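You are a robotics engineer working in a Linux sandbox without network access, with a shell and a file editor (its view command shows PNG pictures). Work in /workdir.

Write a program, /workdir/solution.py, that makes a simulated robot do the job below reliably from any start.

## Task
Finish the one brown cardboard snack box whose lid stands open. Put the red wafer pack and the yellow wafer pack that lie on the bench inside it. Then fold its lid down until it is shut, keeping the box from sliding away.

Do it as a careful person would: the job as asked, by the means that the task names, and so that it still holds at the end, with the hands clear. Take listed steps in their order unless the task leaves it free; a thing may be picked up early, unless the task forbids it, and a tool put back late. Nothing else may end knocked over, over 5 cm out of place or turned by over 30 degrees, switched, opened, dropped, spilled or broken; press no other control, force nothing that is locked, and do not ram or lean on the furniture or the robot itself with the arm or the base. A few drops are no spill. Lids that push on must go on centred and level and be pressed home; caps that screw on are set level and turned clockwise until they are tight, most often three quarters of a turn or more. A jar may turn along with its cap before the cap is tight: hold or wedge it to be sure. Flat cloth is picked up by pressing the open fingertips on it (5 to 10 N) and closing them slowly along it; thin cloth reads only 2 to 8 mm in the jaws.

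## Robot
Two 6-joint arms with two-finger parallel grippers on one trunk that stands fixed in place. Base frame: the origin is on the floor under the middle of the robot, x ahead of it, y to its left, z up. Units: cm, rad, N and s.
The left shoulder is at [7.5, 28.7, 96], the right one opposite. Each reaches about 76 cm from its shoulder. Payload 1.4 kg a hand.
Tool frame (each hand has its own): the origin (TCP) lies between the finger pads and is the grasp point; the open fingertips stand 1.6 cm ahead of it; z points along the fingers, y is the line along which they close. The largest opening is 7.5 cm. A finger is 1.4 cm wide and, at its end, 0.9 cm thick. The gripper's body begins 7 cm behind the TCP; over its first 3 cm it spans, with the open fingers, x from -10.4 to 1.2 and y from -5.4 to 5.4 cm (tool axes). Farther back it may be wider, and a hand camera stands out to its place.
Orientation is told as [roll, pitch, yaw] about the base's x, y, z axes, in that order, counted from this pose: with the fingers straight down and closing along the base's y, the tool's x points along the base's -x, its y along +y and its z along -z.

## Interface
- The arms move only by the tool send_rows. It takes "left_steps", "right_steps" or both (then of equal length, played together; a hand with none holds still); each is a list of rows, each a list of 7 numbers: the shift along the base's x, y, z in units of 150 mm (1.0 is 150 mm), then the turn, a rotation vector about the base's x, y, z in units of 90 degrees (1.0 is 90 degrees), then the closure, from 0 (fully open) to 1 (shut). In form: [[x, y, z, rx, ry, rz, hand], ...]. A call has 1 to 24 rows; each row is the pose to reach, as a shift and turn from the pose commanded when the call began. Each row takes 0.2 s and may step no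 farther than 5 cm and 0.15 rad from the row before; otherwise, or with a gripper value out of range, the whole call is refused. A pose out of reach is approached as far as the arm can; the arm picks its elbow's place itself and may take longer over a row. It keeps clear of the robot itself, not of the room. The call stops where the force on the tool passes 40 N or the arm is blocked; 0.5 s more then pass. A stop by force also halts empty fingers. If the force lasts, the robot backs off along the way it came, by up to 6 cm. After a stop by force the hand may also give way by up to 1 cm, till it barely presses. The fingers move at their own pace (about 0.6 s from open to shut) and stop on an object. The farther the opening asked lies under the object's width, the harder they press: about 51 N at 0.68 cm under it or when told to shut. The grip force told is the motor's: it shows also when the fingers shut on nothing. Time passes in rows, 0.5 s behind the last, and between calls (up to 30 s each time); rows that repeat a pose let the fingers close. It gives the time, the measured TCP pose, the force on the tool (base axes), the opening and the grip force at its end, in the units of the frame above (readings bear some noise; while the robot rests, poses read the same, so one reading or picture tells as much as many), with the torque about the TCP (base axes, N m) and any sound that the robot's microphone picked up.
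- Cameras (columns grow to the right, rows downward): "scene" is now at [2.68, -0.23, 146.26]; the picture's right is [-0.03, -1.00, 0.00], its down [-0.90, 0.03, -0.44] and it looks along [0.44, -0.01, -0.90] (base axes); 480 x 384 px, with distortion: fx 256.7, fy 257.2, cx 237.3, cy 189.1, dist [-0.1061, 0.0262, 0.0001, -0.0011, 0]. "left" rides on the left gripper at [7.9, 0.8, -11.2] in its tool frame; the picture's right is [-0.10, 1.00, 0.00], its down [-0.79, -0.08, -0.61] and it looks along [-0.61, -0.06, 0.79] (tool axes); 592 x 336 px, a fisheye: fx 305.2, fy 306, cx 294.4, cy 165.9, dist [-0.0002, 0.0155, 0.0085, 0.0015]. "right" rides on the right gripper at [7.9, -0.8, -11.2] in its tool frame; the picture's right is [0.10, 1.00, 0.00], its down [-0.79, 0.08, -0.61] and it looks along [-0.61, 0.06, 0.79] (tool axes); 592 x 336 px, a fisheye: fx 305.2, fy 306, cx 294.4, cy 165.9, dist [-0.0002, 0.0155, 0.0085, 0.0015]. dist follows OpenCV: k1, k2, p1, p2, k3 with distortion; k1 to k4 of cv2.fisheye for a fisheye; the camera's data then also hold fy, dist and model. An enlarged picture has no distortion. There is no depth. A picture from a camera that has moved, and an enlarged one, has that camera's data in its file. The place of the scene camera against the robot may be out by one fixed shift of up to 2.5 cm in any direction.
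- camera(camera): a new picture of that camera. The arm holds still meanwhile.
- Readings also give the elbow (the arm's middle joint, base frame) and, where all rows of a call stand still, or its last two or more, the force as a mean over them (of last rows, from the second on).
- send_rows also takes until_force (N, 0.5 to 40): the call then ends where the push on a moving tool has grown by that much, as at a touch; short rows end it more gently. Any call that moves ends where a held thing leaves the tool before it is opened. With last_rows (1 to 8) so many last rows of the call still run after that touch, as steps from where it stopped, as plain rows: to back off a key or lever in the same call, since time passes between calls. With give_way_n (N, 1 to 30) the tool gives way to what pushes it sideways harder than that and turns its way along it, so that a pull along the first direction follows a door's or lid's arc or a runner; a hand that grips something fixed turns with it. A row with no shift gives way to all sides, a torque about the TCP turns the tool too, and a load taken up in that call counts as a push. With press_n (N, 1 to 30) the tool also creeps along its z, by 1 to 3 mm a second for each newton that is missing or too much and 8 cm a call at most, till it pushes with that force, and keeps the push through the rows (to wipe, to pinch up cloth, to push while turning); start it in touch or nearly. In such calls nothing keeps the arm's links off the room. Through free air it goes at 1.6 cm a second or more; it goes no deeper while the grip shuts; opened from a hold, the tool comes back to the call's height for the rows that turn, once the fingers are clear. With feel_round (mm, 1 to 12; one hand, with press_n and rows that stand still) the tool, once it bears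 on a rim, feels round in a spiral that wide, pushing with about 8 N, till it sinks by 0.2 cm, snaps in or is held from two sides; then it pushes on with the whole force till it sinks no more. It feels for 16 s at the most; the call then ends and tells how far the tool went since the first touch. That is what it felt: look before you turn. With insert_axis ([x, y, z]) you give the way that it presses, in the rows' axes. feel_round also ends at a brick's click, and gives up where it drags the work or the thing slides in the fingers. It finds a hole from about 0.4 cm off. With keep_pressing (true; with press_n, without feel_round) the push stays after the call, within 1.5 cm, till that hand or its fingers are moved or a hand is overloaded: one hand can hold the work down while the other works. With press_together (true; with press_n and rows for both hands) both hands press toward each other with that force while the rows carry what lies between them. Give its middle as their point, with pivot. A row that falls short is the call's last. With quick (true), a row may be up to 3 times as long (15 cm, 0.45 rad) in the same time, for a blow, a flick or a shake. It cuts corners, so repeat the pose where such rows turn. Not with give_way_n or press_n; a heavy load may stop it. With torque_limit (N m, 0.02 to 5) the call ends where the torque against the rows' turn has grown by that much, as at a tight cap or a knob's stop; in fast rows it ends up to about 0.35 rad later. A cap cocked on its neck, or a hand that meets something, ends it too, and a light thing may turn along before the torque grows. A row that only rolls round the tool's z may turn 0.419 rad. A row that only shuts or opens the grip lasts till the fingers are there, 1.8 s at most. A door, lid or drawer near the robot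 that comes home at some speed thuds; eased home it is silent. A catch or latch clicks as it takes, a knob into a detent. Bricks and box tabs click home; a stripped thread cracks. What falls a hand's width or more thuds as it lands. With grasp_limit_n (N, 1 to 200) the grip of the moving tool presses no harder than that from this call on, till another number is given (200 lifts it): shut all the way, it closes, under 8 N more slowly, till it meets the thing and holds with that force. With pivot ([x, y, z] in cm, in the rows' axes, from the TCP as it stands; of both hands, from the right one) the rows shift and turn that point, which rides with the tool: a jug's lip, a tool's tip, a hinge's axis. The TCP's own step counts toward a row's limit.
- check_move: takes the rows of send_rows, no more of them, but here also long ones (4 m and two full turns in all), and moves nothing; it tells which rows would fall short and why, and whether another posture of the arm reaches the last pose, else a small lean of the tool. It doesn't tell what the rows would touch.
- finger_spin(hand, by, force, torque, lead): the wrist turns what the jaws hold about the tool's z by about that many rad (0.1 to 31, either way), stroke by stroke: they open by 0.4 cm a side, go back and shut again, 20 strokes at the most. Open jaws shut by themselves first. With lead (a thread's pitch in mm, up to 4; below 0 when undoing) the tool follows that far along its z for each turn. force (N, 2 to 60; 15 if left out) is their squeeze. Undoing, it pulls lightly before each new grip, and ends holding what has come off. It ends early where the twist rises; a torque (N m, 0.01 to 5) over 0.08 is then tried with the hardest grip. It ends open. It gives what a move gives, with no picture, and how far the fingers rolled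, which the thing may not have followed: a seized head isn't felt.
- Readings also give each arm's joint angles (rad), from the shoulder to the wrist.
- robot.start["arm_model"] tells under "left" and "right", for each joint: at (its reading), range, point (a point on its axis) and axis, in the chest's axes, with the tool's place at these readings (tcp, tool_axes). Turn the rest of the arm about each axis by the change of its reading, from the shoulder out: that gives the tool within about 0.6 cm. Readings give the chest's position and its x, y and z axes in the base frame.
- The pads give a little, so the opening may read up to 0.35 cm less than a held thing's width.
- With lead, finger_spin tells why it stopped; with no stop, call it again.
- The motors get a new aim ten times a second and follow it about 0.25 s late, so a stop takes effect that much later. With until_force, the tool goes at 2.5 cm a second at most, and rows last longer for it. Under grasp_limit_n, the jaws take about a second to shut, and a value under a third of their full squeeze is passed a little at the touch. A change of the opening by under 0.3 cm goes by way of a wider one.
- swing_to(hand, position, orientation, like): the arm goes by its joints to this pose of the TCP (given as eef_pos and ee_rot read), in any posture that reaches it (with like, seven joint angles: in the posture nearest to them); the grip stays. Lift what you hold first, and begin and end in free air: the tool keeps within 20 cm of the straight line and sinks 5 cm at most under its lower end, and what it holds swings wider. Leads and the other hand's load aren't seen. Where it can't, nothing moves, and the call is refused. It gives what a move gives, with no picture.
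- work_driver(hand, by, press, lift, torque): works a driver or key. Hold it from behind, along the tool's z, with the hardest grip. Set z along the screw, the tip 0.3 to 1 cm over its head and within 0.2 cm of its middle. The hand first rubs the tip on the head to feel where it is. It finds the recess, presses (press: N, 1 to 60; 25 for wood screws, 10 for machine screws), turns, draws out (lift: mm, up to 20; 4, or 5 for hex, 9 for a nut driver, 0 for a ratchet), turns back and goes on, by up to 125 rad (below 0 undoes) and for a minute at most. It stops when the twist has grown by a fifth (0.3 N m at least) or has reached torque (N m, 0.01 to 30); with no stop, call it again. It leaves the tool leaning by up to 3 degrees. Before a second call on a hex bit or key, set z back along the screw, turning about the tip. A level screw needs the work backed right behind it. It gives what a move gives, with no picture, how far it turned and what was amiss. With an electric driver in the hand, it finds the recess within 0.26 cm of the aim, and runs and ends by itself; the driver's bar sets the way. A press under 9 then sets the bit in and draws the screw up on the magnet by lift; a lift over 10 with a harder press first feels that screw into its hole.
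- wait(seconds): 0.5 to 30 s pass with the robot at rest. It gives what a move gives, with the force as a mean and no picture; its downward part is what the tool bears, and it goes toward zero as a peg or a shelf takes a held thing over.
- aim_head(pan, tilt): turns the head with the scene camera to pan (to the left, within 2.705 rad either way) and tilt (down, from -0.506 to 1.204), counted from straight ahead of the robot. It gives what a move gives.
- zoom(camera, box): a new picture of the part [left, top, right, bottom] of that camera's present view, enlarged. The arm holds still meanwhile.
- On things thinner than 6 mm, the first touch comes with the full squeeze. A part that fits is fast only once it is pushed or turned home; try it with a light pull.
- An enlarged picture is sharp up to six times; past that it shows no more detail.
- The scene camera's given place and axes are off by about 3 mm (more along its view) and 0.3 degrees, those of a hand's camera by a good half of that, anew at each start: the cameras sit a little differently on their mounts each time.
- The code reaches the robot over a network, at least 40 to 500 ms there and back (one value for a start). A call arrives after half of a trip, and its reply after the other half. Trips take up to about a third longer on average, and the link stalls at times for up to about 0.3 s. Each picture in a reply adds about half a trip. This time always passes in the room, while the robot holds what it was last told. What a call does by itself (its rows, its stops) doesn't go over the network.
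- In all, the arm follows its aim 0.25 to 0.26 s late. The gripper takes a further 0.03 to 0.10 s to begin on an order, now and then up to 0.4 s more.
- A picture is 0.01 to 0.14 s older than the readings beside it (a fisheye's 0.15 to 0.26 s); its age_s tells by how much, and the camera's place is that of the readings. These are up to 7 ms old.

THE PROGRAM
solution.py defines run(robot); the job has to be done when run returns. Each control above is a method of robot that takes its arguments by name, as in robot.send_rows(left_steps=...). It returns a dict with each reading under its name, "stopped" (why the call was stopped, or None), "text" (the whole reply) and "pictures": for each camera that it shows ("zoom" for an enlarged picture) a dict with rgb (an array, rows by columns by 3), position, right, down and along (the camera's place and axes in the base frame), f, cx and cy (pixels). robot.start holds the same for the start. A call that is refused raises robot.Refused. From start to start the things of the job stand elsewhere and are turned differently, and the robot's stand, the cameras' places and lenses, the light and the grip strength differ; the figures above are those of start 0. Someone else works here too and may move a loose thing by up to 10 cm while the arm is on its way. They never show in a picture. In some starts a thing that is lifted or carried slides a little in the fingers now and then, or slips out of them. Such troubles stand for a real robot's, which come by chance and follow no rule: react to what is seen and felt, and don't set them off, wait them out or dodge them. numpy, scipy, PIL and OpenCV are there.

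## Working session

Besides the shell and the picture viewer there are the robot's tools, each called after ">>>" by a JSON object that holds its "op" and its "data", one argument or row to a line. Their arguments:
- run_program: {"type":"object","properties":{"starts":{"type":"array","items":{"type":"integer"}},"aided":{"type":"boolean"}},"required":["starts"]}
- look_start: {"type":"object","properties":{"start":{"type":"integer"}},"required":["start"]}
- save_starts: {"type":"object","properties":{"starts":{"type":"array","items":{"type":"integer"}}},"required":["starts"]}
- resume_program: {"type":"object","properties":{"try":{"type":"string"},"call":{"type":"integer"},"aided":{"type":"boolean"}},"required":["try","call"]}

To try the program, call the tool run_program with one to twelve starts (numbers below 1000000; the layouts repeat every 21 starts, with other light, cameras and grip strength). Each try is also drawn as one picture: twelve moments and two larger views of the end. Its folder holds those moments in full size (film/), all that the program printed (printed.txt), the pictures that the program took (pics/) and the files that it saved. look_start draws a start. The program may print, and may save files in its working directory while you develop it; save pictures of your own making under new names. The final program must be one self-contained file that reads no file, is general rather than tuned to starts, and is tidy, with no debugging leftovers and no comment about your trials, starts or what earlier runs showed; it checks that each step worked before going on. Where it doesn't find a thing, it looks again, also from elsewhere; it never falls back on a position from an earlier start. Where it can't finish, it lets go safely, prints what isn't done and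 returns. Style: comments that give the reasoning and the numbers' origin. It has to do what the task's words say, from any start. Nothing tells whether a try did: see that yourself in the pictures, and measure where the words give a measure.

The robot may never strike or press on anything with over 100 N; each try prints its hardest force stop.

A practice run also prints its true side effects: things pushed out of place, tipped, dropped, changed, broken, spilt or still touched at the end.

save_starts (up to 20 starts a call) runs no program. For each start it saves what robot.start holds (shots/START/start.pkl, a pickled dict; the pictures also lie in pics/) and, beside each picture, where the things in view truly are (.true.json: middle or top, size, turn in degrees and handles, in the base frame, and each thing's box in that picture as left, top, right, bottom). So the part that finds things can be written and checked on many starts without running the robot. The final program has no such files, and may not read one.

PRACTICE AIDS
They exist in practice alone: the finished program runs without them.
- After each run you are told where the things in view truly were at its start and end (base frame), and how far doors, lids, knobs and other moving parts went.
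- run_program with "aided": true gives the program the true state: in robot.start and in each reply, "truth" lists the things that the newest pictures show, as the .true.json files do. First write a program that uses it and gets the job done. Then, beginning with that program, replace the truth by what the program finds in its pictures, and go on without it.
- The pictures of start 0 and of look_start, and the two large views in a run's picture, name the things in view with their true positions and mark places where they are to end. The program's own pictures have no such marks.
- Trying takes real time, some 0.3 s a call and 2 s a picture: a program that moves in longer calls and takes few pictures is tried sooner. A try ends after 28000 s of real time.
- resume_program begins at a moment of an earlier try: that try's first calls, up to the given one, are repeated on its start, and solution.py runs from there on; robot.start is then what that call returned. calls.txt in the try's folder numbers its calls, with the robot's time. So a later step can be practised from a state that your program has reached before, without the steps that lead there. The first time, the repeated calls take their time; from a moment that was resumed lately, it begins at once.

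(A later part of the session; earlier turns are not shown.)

```bash
cd /workdir; cat src/c_planning.py
```

```text
# -------------------------------------------------------------------------------- planning

GRIP_OPENING = 6.2       # about 1 cm on either side of a pack
RELEASE_GAP = 0.9        # the jaws part by this much to let go: there is little room in the box
HOVER = 7.0              # a hand looks at a pack from this far back along its fingers
ENTRY = BOX_H + 2.3      # a pack comes in from this height: over the walls even if the arm sags
RELAY_COST = 4.0         # plans are rated in cm of drop; a second grip is worth so much
STAND = 26.0             # from this x on the hand is clear of the robot's stand, as check_move tells
SHUT_FINGERS = finger_points(0, 0.4) - TIP
SCATTER = np.random.default_rng(0).normal(0, 0.22, (150, 6))     # in rad: about 10 cm at the hand

Grasp = namedtuple("Grasp", "cost arm pose lift")
Plan = namedtuple("Plan", "cost grasp spot")
Drag = namedtuple("Drag", "cost arm touch step")
Release = namedtuple("Release", "cost pose entry landing")


class Room:
    """What is known of the bench, in the frame of the head camera's pictures."""

    def __init__(self, box, packs):
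        self.box, self.packs = box, packs
        self.bench = box.pose.p[2]

    def without(self, colour):
        return Room(self.box, {c: pack for c, pack in self.packs.items() if c != colour})

    def having(self, colour, pack):
        return Room(self.box, {**self.packs, colour: pack})

    def with_lid(self, angle):
        return Room(Box(self.box.pose, angle), self.packs)

    def in_box(self, pack):
        """Whether the pack lies between the walls and leaves the lid room to shut."""
        points = to_local(self.box.pose, to_world(pack, corners(PACK)))
        return bool((np.abs(points).max(0) < [BOX_X + 0.6, BOX_Y + 0.6, BOX_H]).all())

    def over_floor(self, pack):
        return bool((np.abs(to_local(self.box.pose, pack.p)[:2]) < [BOX_X, BOX_Y]).all())

    def distance(self, points):
        """From the box and the packs; the bench is left to the caller.  The lid gets a wider berth,
        since a graze from above drags it far open."""
        return np.minimum.reduce([wall_distance(self.box, points), lid_distance(self.box, points) - 0.5]
                                 + [block_distance(lying(a), points) for a in self.packs.values()])


class Arm:
    """An arm and the errors of its readings: slack in its joints, and a shift to the room's frame."""

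    def __init__(self, side):
        self.side = side
        self.shift, self.slack = np.zeros(3), np.zeros(6)

    def bent(self, pose, by):
        q = joints_for(self.side, pose)[0]
        return compose(arm_at(self.side, q + by)[0], compose(invert(arm_at(self.side, q)[0]), pose))

    def to_reading(self, pose):
        return self.bent(shifted(pose, -self.shift), -self.slack)

    def from_reading(self, pose):
        return shifted(self.bent(pose, self.slack), self.shift)

    def joints(self, pose):
        return joints_for(self.side, shifted(pose, -self.shift))[0]

    def tool(self, q):
        return shifted(arm_at(self.side, q)[0], self.shift)

    def reach(self, pose):
        """The cm of stretch to spare; 0.05 rad left in a joint counts as 1 cm."""
        q, stretch = joints_for(self.side, shifted(pose, -self.shift))
        return np.minimum(stretch, 20 * np.minimum(q - self.slack - LOWEST, HIGHEST + self.slack - q).min(-1))

    def heading(self, point):
        return np.arctan2(point[1] - SIDE[self.side] * BASE[1], point[0] - BASE[0])

    def balls(self, pose):
        """Centres and radii of the balls that cover the arm and the hand but for its fingers."""
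        _, centres, radii = arm_at(self.side, self.joints(pose))
        return (np.concatenate([to_world(pose, PALM[:, :3]), centres + self.shift], -2),
                np.concatenate([PALM[:, 3], radii]))

    def outline(self, pose, width):
        """The same with a few balls more for the fingers: to keep the two arms apart."""
        centres, radii = self.balls(pose)
        fingers = np.array([(x, s * (width / 2 + 0.5), z) for s in (-1, 1)
                            for x, z in ((0, 0.5), (-1.3, -2), (-1, -5), (-4, -4.5), (-7.5, -5.8))])
        return (np.concatenate([centres, to_world(pose, fingers)], -2),
                np.concatenate([radii, np.full(len(fingers), 1.9)]))

    def clearance(self, room, pose, width, held=None):
        """How far the arm and its load are from the things.  Fingers and load may near the bench."""
        points = finger_points(width)
        if held is not None:
            points = np.concatenate([points, block_points(held)])
        centres, radii = self.balls(pose)
        rest = np.minimum(room.distance(centres), centres[..., 2] - room.bench) - radii
        return np.minimum(room.distance(to_world(pose, points)).min(-1), rest.min(-1))


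def block_points(block):
    """Points on the four long edges of a block."""
    along, across, up = grid(np.linspace(-1, 1, 11), (-1, 1), (-1, 1))
    return to_world(block.pose, np.column_stack([along, across, up]) * block.half)


def low_points(width, held=None):
    """The points of the tool that can come nearest to the bench: fingertips and load."""
    tips = np.array([(x, s * (width / 2 + t), TIP[2])
                     for x in FINGER[-1, 1:3] for s in (-1, 1) for t in (0, FINGER[-1, 3])])
    return tips if held is None else np.concatenate([tips, to_world(held.pose, corners(held.half))])


def gap_between(a, b):
    """The least distance between two sets of balls, of which the first may be a stack."""
    apart = np.linalg.norm(a[0][..., :, None, :] - b[0], axis=-1) - a[1][:, None] - b[1]
    return apart.min((-2, -1))


def short_of(value, wanted):
    return np.maximum(wanted - value, 0)


def backed(pose, by):
    return shifted(pose, -by * pose.R[..., 2])


def seat_after(grasp, pack):
    """The pack's pose in the tool's frame, once the jaws have centred it and swung it along them."""
    length, across = pack.R[:, 0], grasp.R[:, 1]
    swing = -np.arctan(length @ across / (np.cross(Z, length) @ across))
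    local = compose(invert(grasp), Pose(pack.p, turn(Z, swing) @ pack.R))
    return Pose(local.p * [1, 0, 1], local.R)


def gripped(seat):
    """A held pack as a block with its y across the jaws and its z on the side of the palm."""
    across = 1 + np.abs(seat.R[1, 1:]).argmax()
    x, z = seat.R[:, 0], seat.R[:, 3 - across]
    z = z * np.sign(z @ (WRIST - 8 * X))
    return Block(Pose(seat.p, np.column_stack([x, np.cross(z, x), z])), PACK[[0, across, 3 - across]])


def way_out(room, block, steps):
    """The least room that a block has on its way, past the little that it may have at its start."""
    points = block_points(block)
    owed = short_of(room.distance(points).min(), 0.8)
    return np.minimum.reduce([room.distance(points + t * steps[:, None]).min(-1) + owed for t in (0.33, 0.67, 1)])


def grasps(arm, room, colour):
    """Grips across the pack's width, cheapest first.

    Pitching the hand along the pack costs the grip nothing, up to 44 degrees, where the camera
    nears the bench.  Rolling or skewing it worsens the grip and is only done to gain reach or room:
    at 15 degrees of roll the upper fingertip still meets the pack's side.
    """
    block, others = lying(room.packs[colour]), room.without(colour)
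    flip, pitch, roll, skew, offset = grid((0, 180), (0, 10, 20, 28, 36, 44), (-15, -10, -5, 0, 5, 10, 15),
                                           (-28, -14, 0, 14, 28), (0, -1.5, 1.5, -3, 3))
    heading = np.arctan2(-block.pose.R[0, 1], block.pose.R[1, 1])
    R = turn(Z, heading + rad(flip + skew)) @ turn(X, rad(roll)) @ turn(Y, -rad(pitch)) @ DOWN
    # The pads' middle, 0.8 cm behind the tips, goes over the pack, the lowest tip 0.35 cm over its
    # underside.
    middle = block.pose.p + np.outer(offset * np.cos(rad(flip)), block.pose.R[:, 0])
    p = middle - 0.5 * apply(R, TIP)
    p[:, 2] += middle[:, 2] - block.half[2] + 0.35 - to_world(Pose(p, R), low_points(GRIP_OPENING))[..., 2].min(-1)
    reach = np.minimum(arm.reach(Pose(p, R)), arm.reach(backed(Pose(p, R), HOVER)))
    cost = (roll / 8) ** 2 + (skew / 12) ** 2 + 0.15 * offset**2 + 0.5 * short_of(44, pitch + 4) / 4
    index = np.flatnonzero(reach > 0.7)
    if not len(index):
        return []
    poses, reach = take(Pose(p, R), index), reach[index]
    clear = np.minimum.reduce([arm.clearance(others, backed(poses, t * HOVER), GRIP_OPENING) for t in (0, 0.5, 1)])
    # The pack goes up, or back along the fingers, which spares the arm's reach, or between the two.
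    steps = [5.0 * unit(share * Z - (1 - share) * poses.R[..., 2]) for share in (1, 0.5, 0)]
    costs = []
    for step in steps:
        lifted = shifted(poses, step)
        spare = np.minimum(reach, arm.reach(lifted))
        room_left = np.minimum.reduce([clear, arm.clearance(others, lifted, GRIP_OPENING), way_out(others, block, step)])
        costs.append(np.where((spare > 0.7) & (room_left > 0.2),
                              cost[index] + 0.4 * short_of(spare, 2.0) + 1.5 * short_of(room_left, 1.5), np.inf))
    lift, cost = np.argmin(costs, 0), np.min(costs, 0)
    return [Grasp(cost[k], arm, take(poses, k), steps[lift[k]][k]) for k in np.argsort(cost) if cost[k] < np.inf]


def box_landings(room, half, side_costs):
    """Places in the box for a pack, as arrays of x, y, yaw, cost.

    Two packs fit side by side either way round.  The first is to leave room for the second;
    side_costs tells what each of its four places makes the second one cost.  Where the hand cannot
    get there, one pack goes on top of the other: 4 cm of the box's 6.4.
    """
    spots = [(x, s * y, 0) for s in (-1, 1) for y in (2.1, 2.5, 2.9) for x in (-0.8, 0, 0.8)]
    spots += [(s * x, 0, 90) for s in (-1, 1) for x in (2.2, 2.7, 3.2, 3.7)]
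    spots += [(0, y, 0) for y in (-1.4, 0, 1.4)] + [(x, 0, 90) for x in (-1.4, 0, 1.4)]
    spots += [(0, 0, yaw) for yaw in (-45, -20, 20, 45)]
    x, y, yaw = np.array(spots, float).T
    cost = 0.1 * np.abs(x) * (yaw == 0)
    inside = [pack for pack in room.packs.values() if room.in_box(pack)]
    if inside:
        landed = compose(room.box.pose, Pose(np.column_stack([x, y, 0 * x + FLOOR + 1]), turn(Z, rad(yaw))))
        outline = to_world(landed, block_points(Block(Pose(0 * Z, np.eye(3)), half * [1, 1, 0])))
        gap = block_distance(lying(inside[0]), outline).min(-1)
        cost += np.where(gap < 0.1, 3.0, short_of(gap, 0.7))
    else:
        left = np.where(yaw == 0, ROOM_Y + np.abs(y), ROOM_X + np.abs(x)) - half[1]
        beside = (left > 5.3) & np.isin(yaw, (0, 90)) & (np.hypot(x, y) > 2)
        side = np.where(yaw == 0, y > 0, 2 + (x > 0))
        cost += np.where(beside, short_of(left, 6.6) + np.asarray(side_costs)[side], 6.0)
    return x, y, rad(yaw), cost


def best_release(arm, room, held, frame, landings, bound=np.inf):
    """The pose from which the held pack drops least into one of the landings, or None.

    The pack may be let go tilted: it then flops about its lowest corner.  It is raised until the
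    hand has room.
    """
    x, y, yaw, cost = landings
    k, flip, pitch, roll = grid(np.arange(len(x)), (0, np.pi), (-48, -33, -20, -10, 0, 10, 20, 33, 48),
                                np.arange(-32, 33, 8))
    flat = frame.R @ turn(Z, yaw[k] + flip)
    R = flat @ turn(Y, rad(pitch)) @ turn(X, rad(roll))
    lowest = held.half * np.column_stack([np.sign(pitch), -np.sign(roll), -np.ones(len(k))])
    middle = to_world(frame, np.column_stack([x[k], y[k], 0 * x[k]])) + apply(flat - R, lowest) * [1, 1, 0]
    poses = compose(Pose(middle, R), invert(held.pose))
    width = 2 * held.half[1] + RELEASE_GAP
    rise = frame.p[2] + FLOOR + 0.2 - to_world(poses, low_points(width, held))[..., 2].min(-1)
    poses = shifted(poses, rise[:, None] * Z)
    cost = cost[k] + rise - held.half[2] + 0.5 * (pitch / 15) ** 2 + 0.8 * (roll / 25) ** 2
    entries = shifted(poses, ENTRY * Z)
    reach = np.minimum(arm.reach(poses), arm.reach(entries))
    cost = np.where(reach > 0.7, cost + 0.4 * short_of(reach, 2.0), np.inf)
    # Heights and poses are tried in the order of their cost before the clearance is known, until
    # none can beat the best.
    heights = np.arange(0, BOX_H - 1, 0.5)
    costs = cost[:, None] + heights + 0.5 * short_of(2.5, heights)
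    order = np.argsort(costs, axis=None)
    best = None
    for first in range(0, min(len(order), 6000), 150):
        i, h = np.unravel_index(order[first:first + 150], costs.shape)
        if not costs[i[0], h[0]] < bound:
            break
        raised = shifted(take(poses, i), heights[h, None] * Z)
        clear = arm.clearance(room, raised, width, held)
        for j in np.flatnonzero(clear > 0.3):
            if costs[i[j], h[j]] + 2.5 * short_of(clear[j], 0.8) < bound:
                pose, entry = take(raised, j), take(entries, i[j])
                way = Pose(np.linspace(pose.p, entry.p, 6), np.tile(pose.R, (6, 1, 1)))
                least = arm.clearance(room, way, width, held).min()
                total = costs[i[j], h[j]] + 2.5 * short_of(least, 0.8)
                if least > 0.3 and total < bound:
                    spot = k[i[j]]
                    bound, best = total, Release(total, pose, entry, (x[spot], y[spot], yaw[spot]))
    return best


def release_in_box(arm, room, held, side_costs=(0, 0, 0, 0), bound=np.inf):
    return best_release(arm, room, held, room.box.pose, box_landings(room, held.half, side_costs), bound)


def direct_plan(arms, room, colour, side_costs=(0, 0, 0, 0), bound=np.inf):
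    """The cheapest way to take a pack into the box with one grip, or None."""
    best, tried = None, set()
    for grasp in sorted((g for arm in arms for g in grasps(arm, room, colour)), key=lambda g: g.cost):
        held = gripped(seat_after(grasp.pose, room.packs[colour]))
        along, swing, roll = held.pose.p @ held.pose.R[:, 0], held.pose.R[2, 0], held.pose.R[1, 2]
        kind = grasp.arm.side, round(along / 1.5), round(np.arcsin(swing) / 0.15), round(roll / 0.2)
        if grasp.cost < bound and kind not in tried:    # grips that hold the pack alike end alike
            tried.add(kind)
            release = release_in_box(grasp.arm, room.without(colour), held, side_costs, bound - grasp.cost)
            if release:
                bound = grasp.cost + release.cost
                best = Plan(bound, grasp, None)
    return best


def ideal_grips(arms, room):
    """For each arm, the pack as it is held in a plain, fully pitched grip, a little behind its middle."""
    R = turn(Y, -rad(44)) @ DOWN
    grasp = Pose(np.array([-1.5, 0, 0.1]), R)
    return [(arm, gripped(seat_after(grasp, Pose(0 * Z, np.eye(3))))) for arm in arms]


def costs_of_sides(arms, room, colour):
    """What the other pack will cost to put in, for each of the four sides that this one may take."""
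    second = [c for c, pack in room.packs.items() if c != colour and not room.in_box(pack)]
    if not second:
        return np.zeros(4)
    able = [arm for arm in arms if grasps(arm, room, second[0])] or arms
< truncated lines 298-323 >
...(laid, invert(ideal.pose))
        costs = (RELAY_COST + release.cost + np.abs(skew) + 0.03 * np.linalg.norm(laid.p - pack.p, axis=1)
                 + 3 * short_of(second.reach(regrasp), 3) + short_of(second.clearance(others, regrasp, GRIP_OPENING), 3))
        for grasp in firsts:
            first, held = grasp.arm, gripped(seat_after(grasp.pose, pack))
            for flip in (0, np.pi):
                put = compose(Pose(laid.p, laid.R @ turn(Z, flip)), invert(held.pose))
                reach = np.minimum(first.reach(put), first.reach(shifted(put, ENTRY * Z)))
                totals = costs + 0.5 * grasp.cost + 3 * short_of(reach, 2)
                for i in np.argsort(totals)[:8]:
                    if totals[i] < bound and reach[i] > 1 and first.clearance(others, take(put, i), FULL_OPENING, held) > 2:
                        bound, best = totals[i], Plan(totals[i], grasp, Pose(spots[k[i]], laid.R[i]))
    return best


def tool_turns(arm, point):
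    """Many orientations for a hand that works near the point, and what their oddness costs."""
    swing, pitch, spin = grid(np.arange(-90, 91, 15), np.arange(10, 81, 10), np.arange(-100, 101, 25))
    R = turn(Z, arm.heading(point) + rad(swing)) @ turn(Y, -rad(pitch))
    R = R @ turn(Z, rad(spin - swing * np.cos(rad(pitch)))) @ DOWN
    return R, 0.5 * (spin / 90) ** 2 + 0.5 * (swing / 80) ** 2


def over(touch):
    return shifted(backed(touch, 3.0), Z)


def drag_plan(arms, room, colour, spots):
    """How shut fingertips, pressed on a pack, best slide it to where it can be gripped, or None."""
    pack, others = room.packs[colour], room.without(colour)
    block = lying(pack)
    heading, length = grid(rad(np.arange(0, 360, 20)), (5.0, 9.0))
    steps = length[:, None] * turn(Z, heading)[..., 0]
    ends = pack.p + steps
    # The pack is to end 9 cm from the box and from under its lid, and on bare bench.
    costs = 0.1 * length + 0.5 * short_of(others.distance(ends[:, None] + np.outer((0, 8, 15), Z)).min(1), 9)
    costs += 0.3 * np.linalg.norm(ends[:, None] - spots, axis=-1).min(1, initial=10)
    on_bench = np.vstack([spots - 4, spots + 4, pack.p, room.box.pose.p])[:, :2]
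    safe = ((on_bench.min(0) <= ends[:, :2]) & (ends[:, :2] <= on_bench.max(0))).all(1)
    best = None
    for k in sorted(np.flatnonzero(safe & (way_out(others, block, steps) > 0.5)), key=lambda k: costs[k]):
        if best and best.cost < costs[k]:
            break
        if not any(grasps(arm, others.having(colour, shifted(pack, steps[k])), colour) for arm in arms):
            continue
        for arm, along in itertools.product(arms, (0, -2.8, 2.8)):
            top = to_world(block.pose, np.array([along, 0, block.half[2]]))[0]
            turns, oddness = tool_turns(arm, top)
            touches = Pose(top - apply(turns, TIP), turns)
            way = [shifted(pose, t * steps[k]) for pose in (touches, over(touches)) for t in (0, 0.5, 1)]
            reach = np.minimum.reduce([arm.reach(poses) for poses in way])
            tips_first = (SHUT_FINGERS @ turns[:, 2].T).min(0) > -0.6
            index = np.flatnonzero((reach > 0.7) & tips_first)
            if len(index):
                clear = np.minimum.reduce([arm.clearance(others, take(poses, index), 0) for poses in way])
                totals = np.where(clear > 0.5, costs[k] + 0.2 * abs(along) + oddness[index] + short_of(clear, 2)
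                                  + short_of(reach[index], 2) + turns[index, 2, 2] + 1, np.inf)
                if totals.min() < (best.cost if best else np.inf):
                    best = Drag(totals.min(), arm, take(touches, index[totals.argmin()]), steps[k])
    return best


def box_looks(arm, room, held, margin):
    """Poses from which the hand's camera sees the box and as much of its floor as may be, best
    first and well apart.  The fingers leave the view free up to 25 degrees off the tool's z, and a
    lid nearer than 15 cm would fill it."""
    target = room.box.pose.p + 5 * Z
    swing, pitch, spin, off, distance = grid((-25, 0, 25), (0, 12, 24, 36, 48), (-80, -40, 0, 40, 80),
                                             (8, 16), (26, 31, 36))
    R = turn(Z, arm.heading(target) + rad(swing)) @ turn(Y, -rad(pitch)) @ turn(Z, rad(spin)) @ DOWN
    eyes = target - distance[:, None] * apply(R @ turn(Y, -rad(off)), Z)
    poses = Pose(eyes - apply(R, CAMERA), R)
    index = np.flatnonzero(arm.reach(poses) > 2)
    index = index[arm.clearance(room, take(poses, index), FULL_OPENING, held) > margin]
    floor = np.column_stack(grid(np.linspace(-5.5, 5.5, 6), np.linspace(-4.5, 4.5, 6), [2.0]))
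    faces = box_shape(room.box.lid).faces
    costs = [4 * hidden(to_local(room.box.pose, eyes[k]), floor, faces).mean() + distance[k] / 15
             + short_of(lid_distance(room.box, eyes[k]), 15) / 5
             + abs(spin[k]) / 100 + abs(swing[k]) / 80 + abs(off[k] - 16) / 40 for k in index]
    chosen = []
    for k in index[np.argsort(costs)]:
        if len(chosen) < 3 and all(np.linalg.norm(eyes[k] - eyes[j]) > 7 for j in chosen):
            chosen.append(k)
    return [take(poses, k) for k in chosen]


def route(arm, room, goal, width, held, other, margin):
    """Joint angles at the corners of a short way from the arm's pose to the goal, or None.

    The corners are chosen among places round both ends and postures scattered between them.
    Between corners the joints turn evenly, which stays within reach.  other: the other arm's balls.
    """
    def places_round(pose):
        level = [0 * Z, *(6 * turn(Z, arm.heading(pose.p) + rad(np.arange(0, 360, 45)))[..., 0])]
        steps = [step + up * Z for step in level + [-2.3 * level[1]] for up in (0, 5, 10, 16, 23)]
        steps += [-back * pose.R[:, 2] for back in (4, 9)]
        poses = Pose(pose.p + np.array(steps), np.tile(pose.R, (len(steps), 1, 1)))
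        return arm.joints(take(poses, (arm.reach(poses) > 0.3) | (np.arange(len(steps)) == 0)))

    def room_at(poses):
        """The clearance, with 1 cm more asked over the bench, for what else lies there."""
        height = to_world(poses, low_points(width, held))[..., 2].min(-1) - room.bench
        return np.minimum.reduce([arm.clearance(room, poses, width, held), height - 1,
                                  gap_between(arm.outline(poses, width), other) - 1])

    def load_at(poses):
        return to_world(poses, held.pose.p)[:, 0]

    def tolls(poses):
        """Near an end that is itself tight, the clearance has only to grow.  A load may slip, so it
        had better come no nearer to the bench's front edge than it begins or ends."""
        clear, apart = room_at(poses), np.linalg.norm(poses.p[:, None] - ends.p, axis=-1)
        toll = 40 * short_of(clear, np.minimum(margin, (end_room + 0.2 * apart).min(1)))
        if held:
            toll += 15 * short_of(load_at(poses)[:, 0], load_at(ends)[:, 0].min() - 1)
        return np.where(clear < min(0.5, end_room.min() - 0.3), np.inf, toll)

    first, last = places_round(arm.pose), places_round(goal)[::-1]
    ends = arm.tool(np.array([first[0], last[-1]]))
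    end_room = room_at(ends)
    q = np.linspace(first[0], last[-1], len(SCATTER)) + SCATTER
    q = np.concatenate([first, q[(arm.reach(arm.tool(q)) > 1) & (arm.tool(q).p[:, 0] > STAND)], last])
    places = arm.tool(q)
    lengths = np.maximum(np.linalg.norm(places.p[:, None] - places.p, axis=-1), 12 * np.abs(q[:, None] - q).max(-1))
    # A corner counts as 4 cm, and a load is kept low.
    heights = load_at(places)[:, 2] - room.bench if held else np.zeros(len(q))
    costs, at_corners = 4 + lengths * (1 + 0.02 * (heights[:, None] + heights)), tolls(places)
    known, checked = costs + np.maximum(at_corners[:, None], at_corners), set()
    # The cheapest way by what is known is checked, until one turns out as good as it seemed.
    best, bound = None, np.inf
    while len(checked) < 1500:
        hoped, previous = dijkstra(known, indices=0, return_predecessors=True)
        if not 1.2 * hoped[-1] < bound:
            break
        way = [len(q) - 1]
        while way[0]:
            way.insert(0, previous[way[0]])
        for a, b in set(zip(way, way[1:])) - checked:
            checked |= {(a, b), (b, a)}
            between = arm.tool(np.linspace(q[a], q[b], 2 + int(lengths[a, b] / 1.8)))
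            known[a, b] = known[b, a] = costs[a, b] + tolls(between).max()
        if known[way[:-1], way[1:]].sum() < bound:
            best, bound = q[way], known[way[:-1], way[1:]].sum()
    return best


Closing = namedtuple("Closing", "cost pusher R touch angles holder stop leave")

# The lid is pushed to from behind with shut fingers.  Places for their tips, along the hinge and
# away from it: well out for leverage, but about 2 cm inside the edges.  Those at the sides serve a lid
# that leans away from the robot, which a hand can only hook from the side.
TOUCHES = [(0, 9.4)] + [(s * x, r) for x, r in ((2.5, 9.4), (4.7, 9.2), (4.7, 7.0), (5.3, 5.5)) for s in (-1, 1)]


def push_poses(box, R, touch, angles):
    """Tool poses that hold the lid at these angles, and the slant of the touch at each.

    Where the tips cannot lie on the lid, the fingers' side bears on its edge and pushes askew.
    """
    lid = compose(box.pose, lid_frame(angles))
    x, y, z = np.moveaxis(SHUT_FINGERS @ (R.T @ lid.R), -1, 0)
    beyond = np.maximum(np.abs(x + touch[0]) - LID_X, touch[1] - y - LID_LENGTH)
    rise, more = (np.where(beyond < grown, -z, 0).max(-1) for grown in (0, 1))
    tips = np.column_stack([touch[0] + 0 * rise, -touch[1] + 0 * rise, rise])
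    return Pose(lid.p + apply(lid.R, tips) - R @ TIP, np.tile(R, (len(angles), 1, 1))), np.arctan(more - rise)


def way_behind(box, first, slant):
    """The two poses by which the fingers get to the first push: back along them, and off the touch."""
    normal, along = compose(box.pose, lid_frame(box.lid)).R[:, 2], first.R[:, 2]
    outward = unit(normal * (along @ normal) - along + 1e-9)
    behind = shifted(first, 1.8 * (np.cos(slant) * normal + np.sin(slant) * outward))
    return backed(behind, 5.0), behind


def pushes(arm, room, angles):
    """The best ways for an arm to push the lid through the angles, as (cost, R, touch, poses)."""
    turns, oddness = tool_turns(arm, room.box.pose.p)
    lid, options = compose(room.box.pose, lid_frame(angles[[0, -1]])), []
    for touch in TOUCHES:
        # The last push had better go down the fingers than across them.
        costs = oddness + 0.2 * abs(touch[0]) + 0.3 * (9.4 - touch[1]) + 2 * short_of(-turns[:, 2, 2], 0.75)
        first, last = (Pose(tip - apply(turns, TIP), turns)
                       for tip in to_world(lid, np.array([[touch[0], -touch[1], 1.5]]))[:, 0])
        for k in np.flatnonzero(np.minimum(arm.reach(first), arm.reach(last)) > 0.5):
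            slant = np.degrees(push_poses(room.box, turns[k], touch, angles[:1])[1][0])
            # With friction at about 0.5, a push more than 63 degrees askew would jam.
            if slant < 58:
                options.append((costs[k] + (short_of(20, slant) / 20) ** 2, turns[k], touch))
    chosen = []
    for cost, R, touch in sorted(options, key=lambda option: option[0]):
        poses, slants = push_poses(room.box, R, touch, angles)
        before = stack(way_behind(room.box, take(poses, 0), slants[0]))
        reach = min(arm.reach(poses).min(), arm.reach(before).min())
        if reach > 0.5 and arm.clearance(room, before, 0).min() > 0.4:
            centres, radii = arm.balls(poses)
            clear = min((np.minimum(room.with_lid(angle).distance(at), at[:, 2] - room.bench) - radii).min()
                        for angle, at in zip(angles, centres))
            if clear > 0.5:
                chosen.append((cost + short_of(clear, 2) + short_of(reach, 2), R, touch, poses))
                if len(chosen) == 40:
                    break
    return chosen


def before_stop(box, stop):
    return shifted(stop, 2.0 * (Z - stop.R[..., 2] - box.pose.R[:, 1]))


def stops(arm, room, angles):
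    """Poses with shut fingers against the middle of the front wall, as (cost, pose, at how many of
    the angles the lid is clear of the hand)."""
    box, fingers = room.box, finger_points(0)
    turns, oddness = tool_turns(arm, box.pose.p - BOX_Y * box.pose.R[:, 1])
    seen = (fingers - TIP) @ np.swapaxes(turns, -1, -2) @ box.pose.R
    # The tips stand 2 cm high: over anything flat on the bench and under the lid's flap.
    ahead = np.where(seen[..., 2] < BOX_H - 2, seen[..., 1], 0).max(1)
    tips = np.column_stack([0 * ahead, -BOX_Y - ahead, 2 + 0 * ahead])
    poses = Pose(to_world(box.pose, tips) - apply(turns, TIP), turns)
    reach = np.minimum(arm.reach(poses), arm.reach(before_stop(box, poses)))
    costs = oddness + short_of(reach, 2) + ahead
    chosen = []
    for k in sorted(np.flatnonzero(reach > 0.5), key=lambda k: costs[k]):
        pose = take(poses, k)
        (centres, radii), points = arm.balls(pose), to_world(pose, fingers)
        clear = (np.minimum(room.distance(centres), centres[:, 2] - room.bench) - radii).min()
        if clear > 1.2 and points[:, 2].min() > room.bench + 1.2:
            free = [min(lid_distance(lid, points).min(), (lid_distance(lid, centres) - radii).min()) > 0.9
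                    for lid in (Box(box.pose, angle) for angle in angles)]
            chosen.append((costs[k] + short_of(clear, 3), pose, (free + [False]).index(False)))
            if len(chosen) == 60:
                break
    return chosen


def closing_plan(arms, room, end):
    """Which hand pushes the lid to the angle end and how, and how the other stops the box, or None.

    The push drives the box forward while the lid is upright and hardly at all under 50 degrees.
    The holder stays as long as there is room for it: up to the angle with the index leave.
    """
    angles = np.linspace(room.box.lid, end, 2 + int((room.box.lid - end) / rad(9)))
    best = None
    for pusher, holder in (arms, arms[::-1]):
        ways = pushes(pusher, room, angles)
        holds = [(*stop, holder.outline(stop[1], 0)) for stop in stops(holder, room, angles)] if ways else []
        for cost, R, touch, poses in ways:
            options = [Closing(cost + 2 + np.degrees(angles[0]) / 5, pusher, R, touch, angles, None, None, 0)]
            sweep = pusher.outline(poses, 0)
            for more, stop, count, balls in holds:
                if best is None or cost + more < best.cost:
                    leave = ((gap_between(sweep, balls) > 2.5)[:count].tolist() + [False]).index(False) - 1
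                    if leave > 0:
                        left = np.degrees(angles[leave] - end)
                        options.append(Closing(cost + more + left / 30 + short_of(50, left) / 4,
                                               pusher, R, touch, angles, holder, stop, leave))
            best = min(options + ([best] if best else []), key=lambda option: option.cost)
    return best
```

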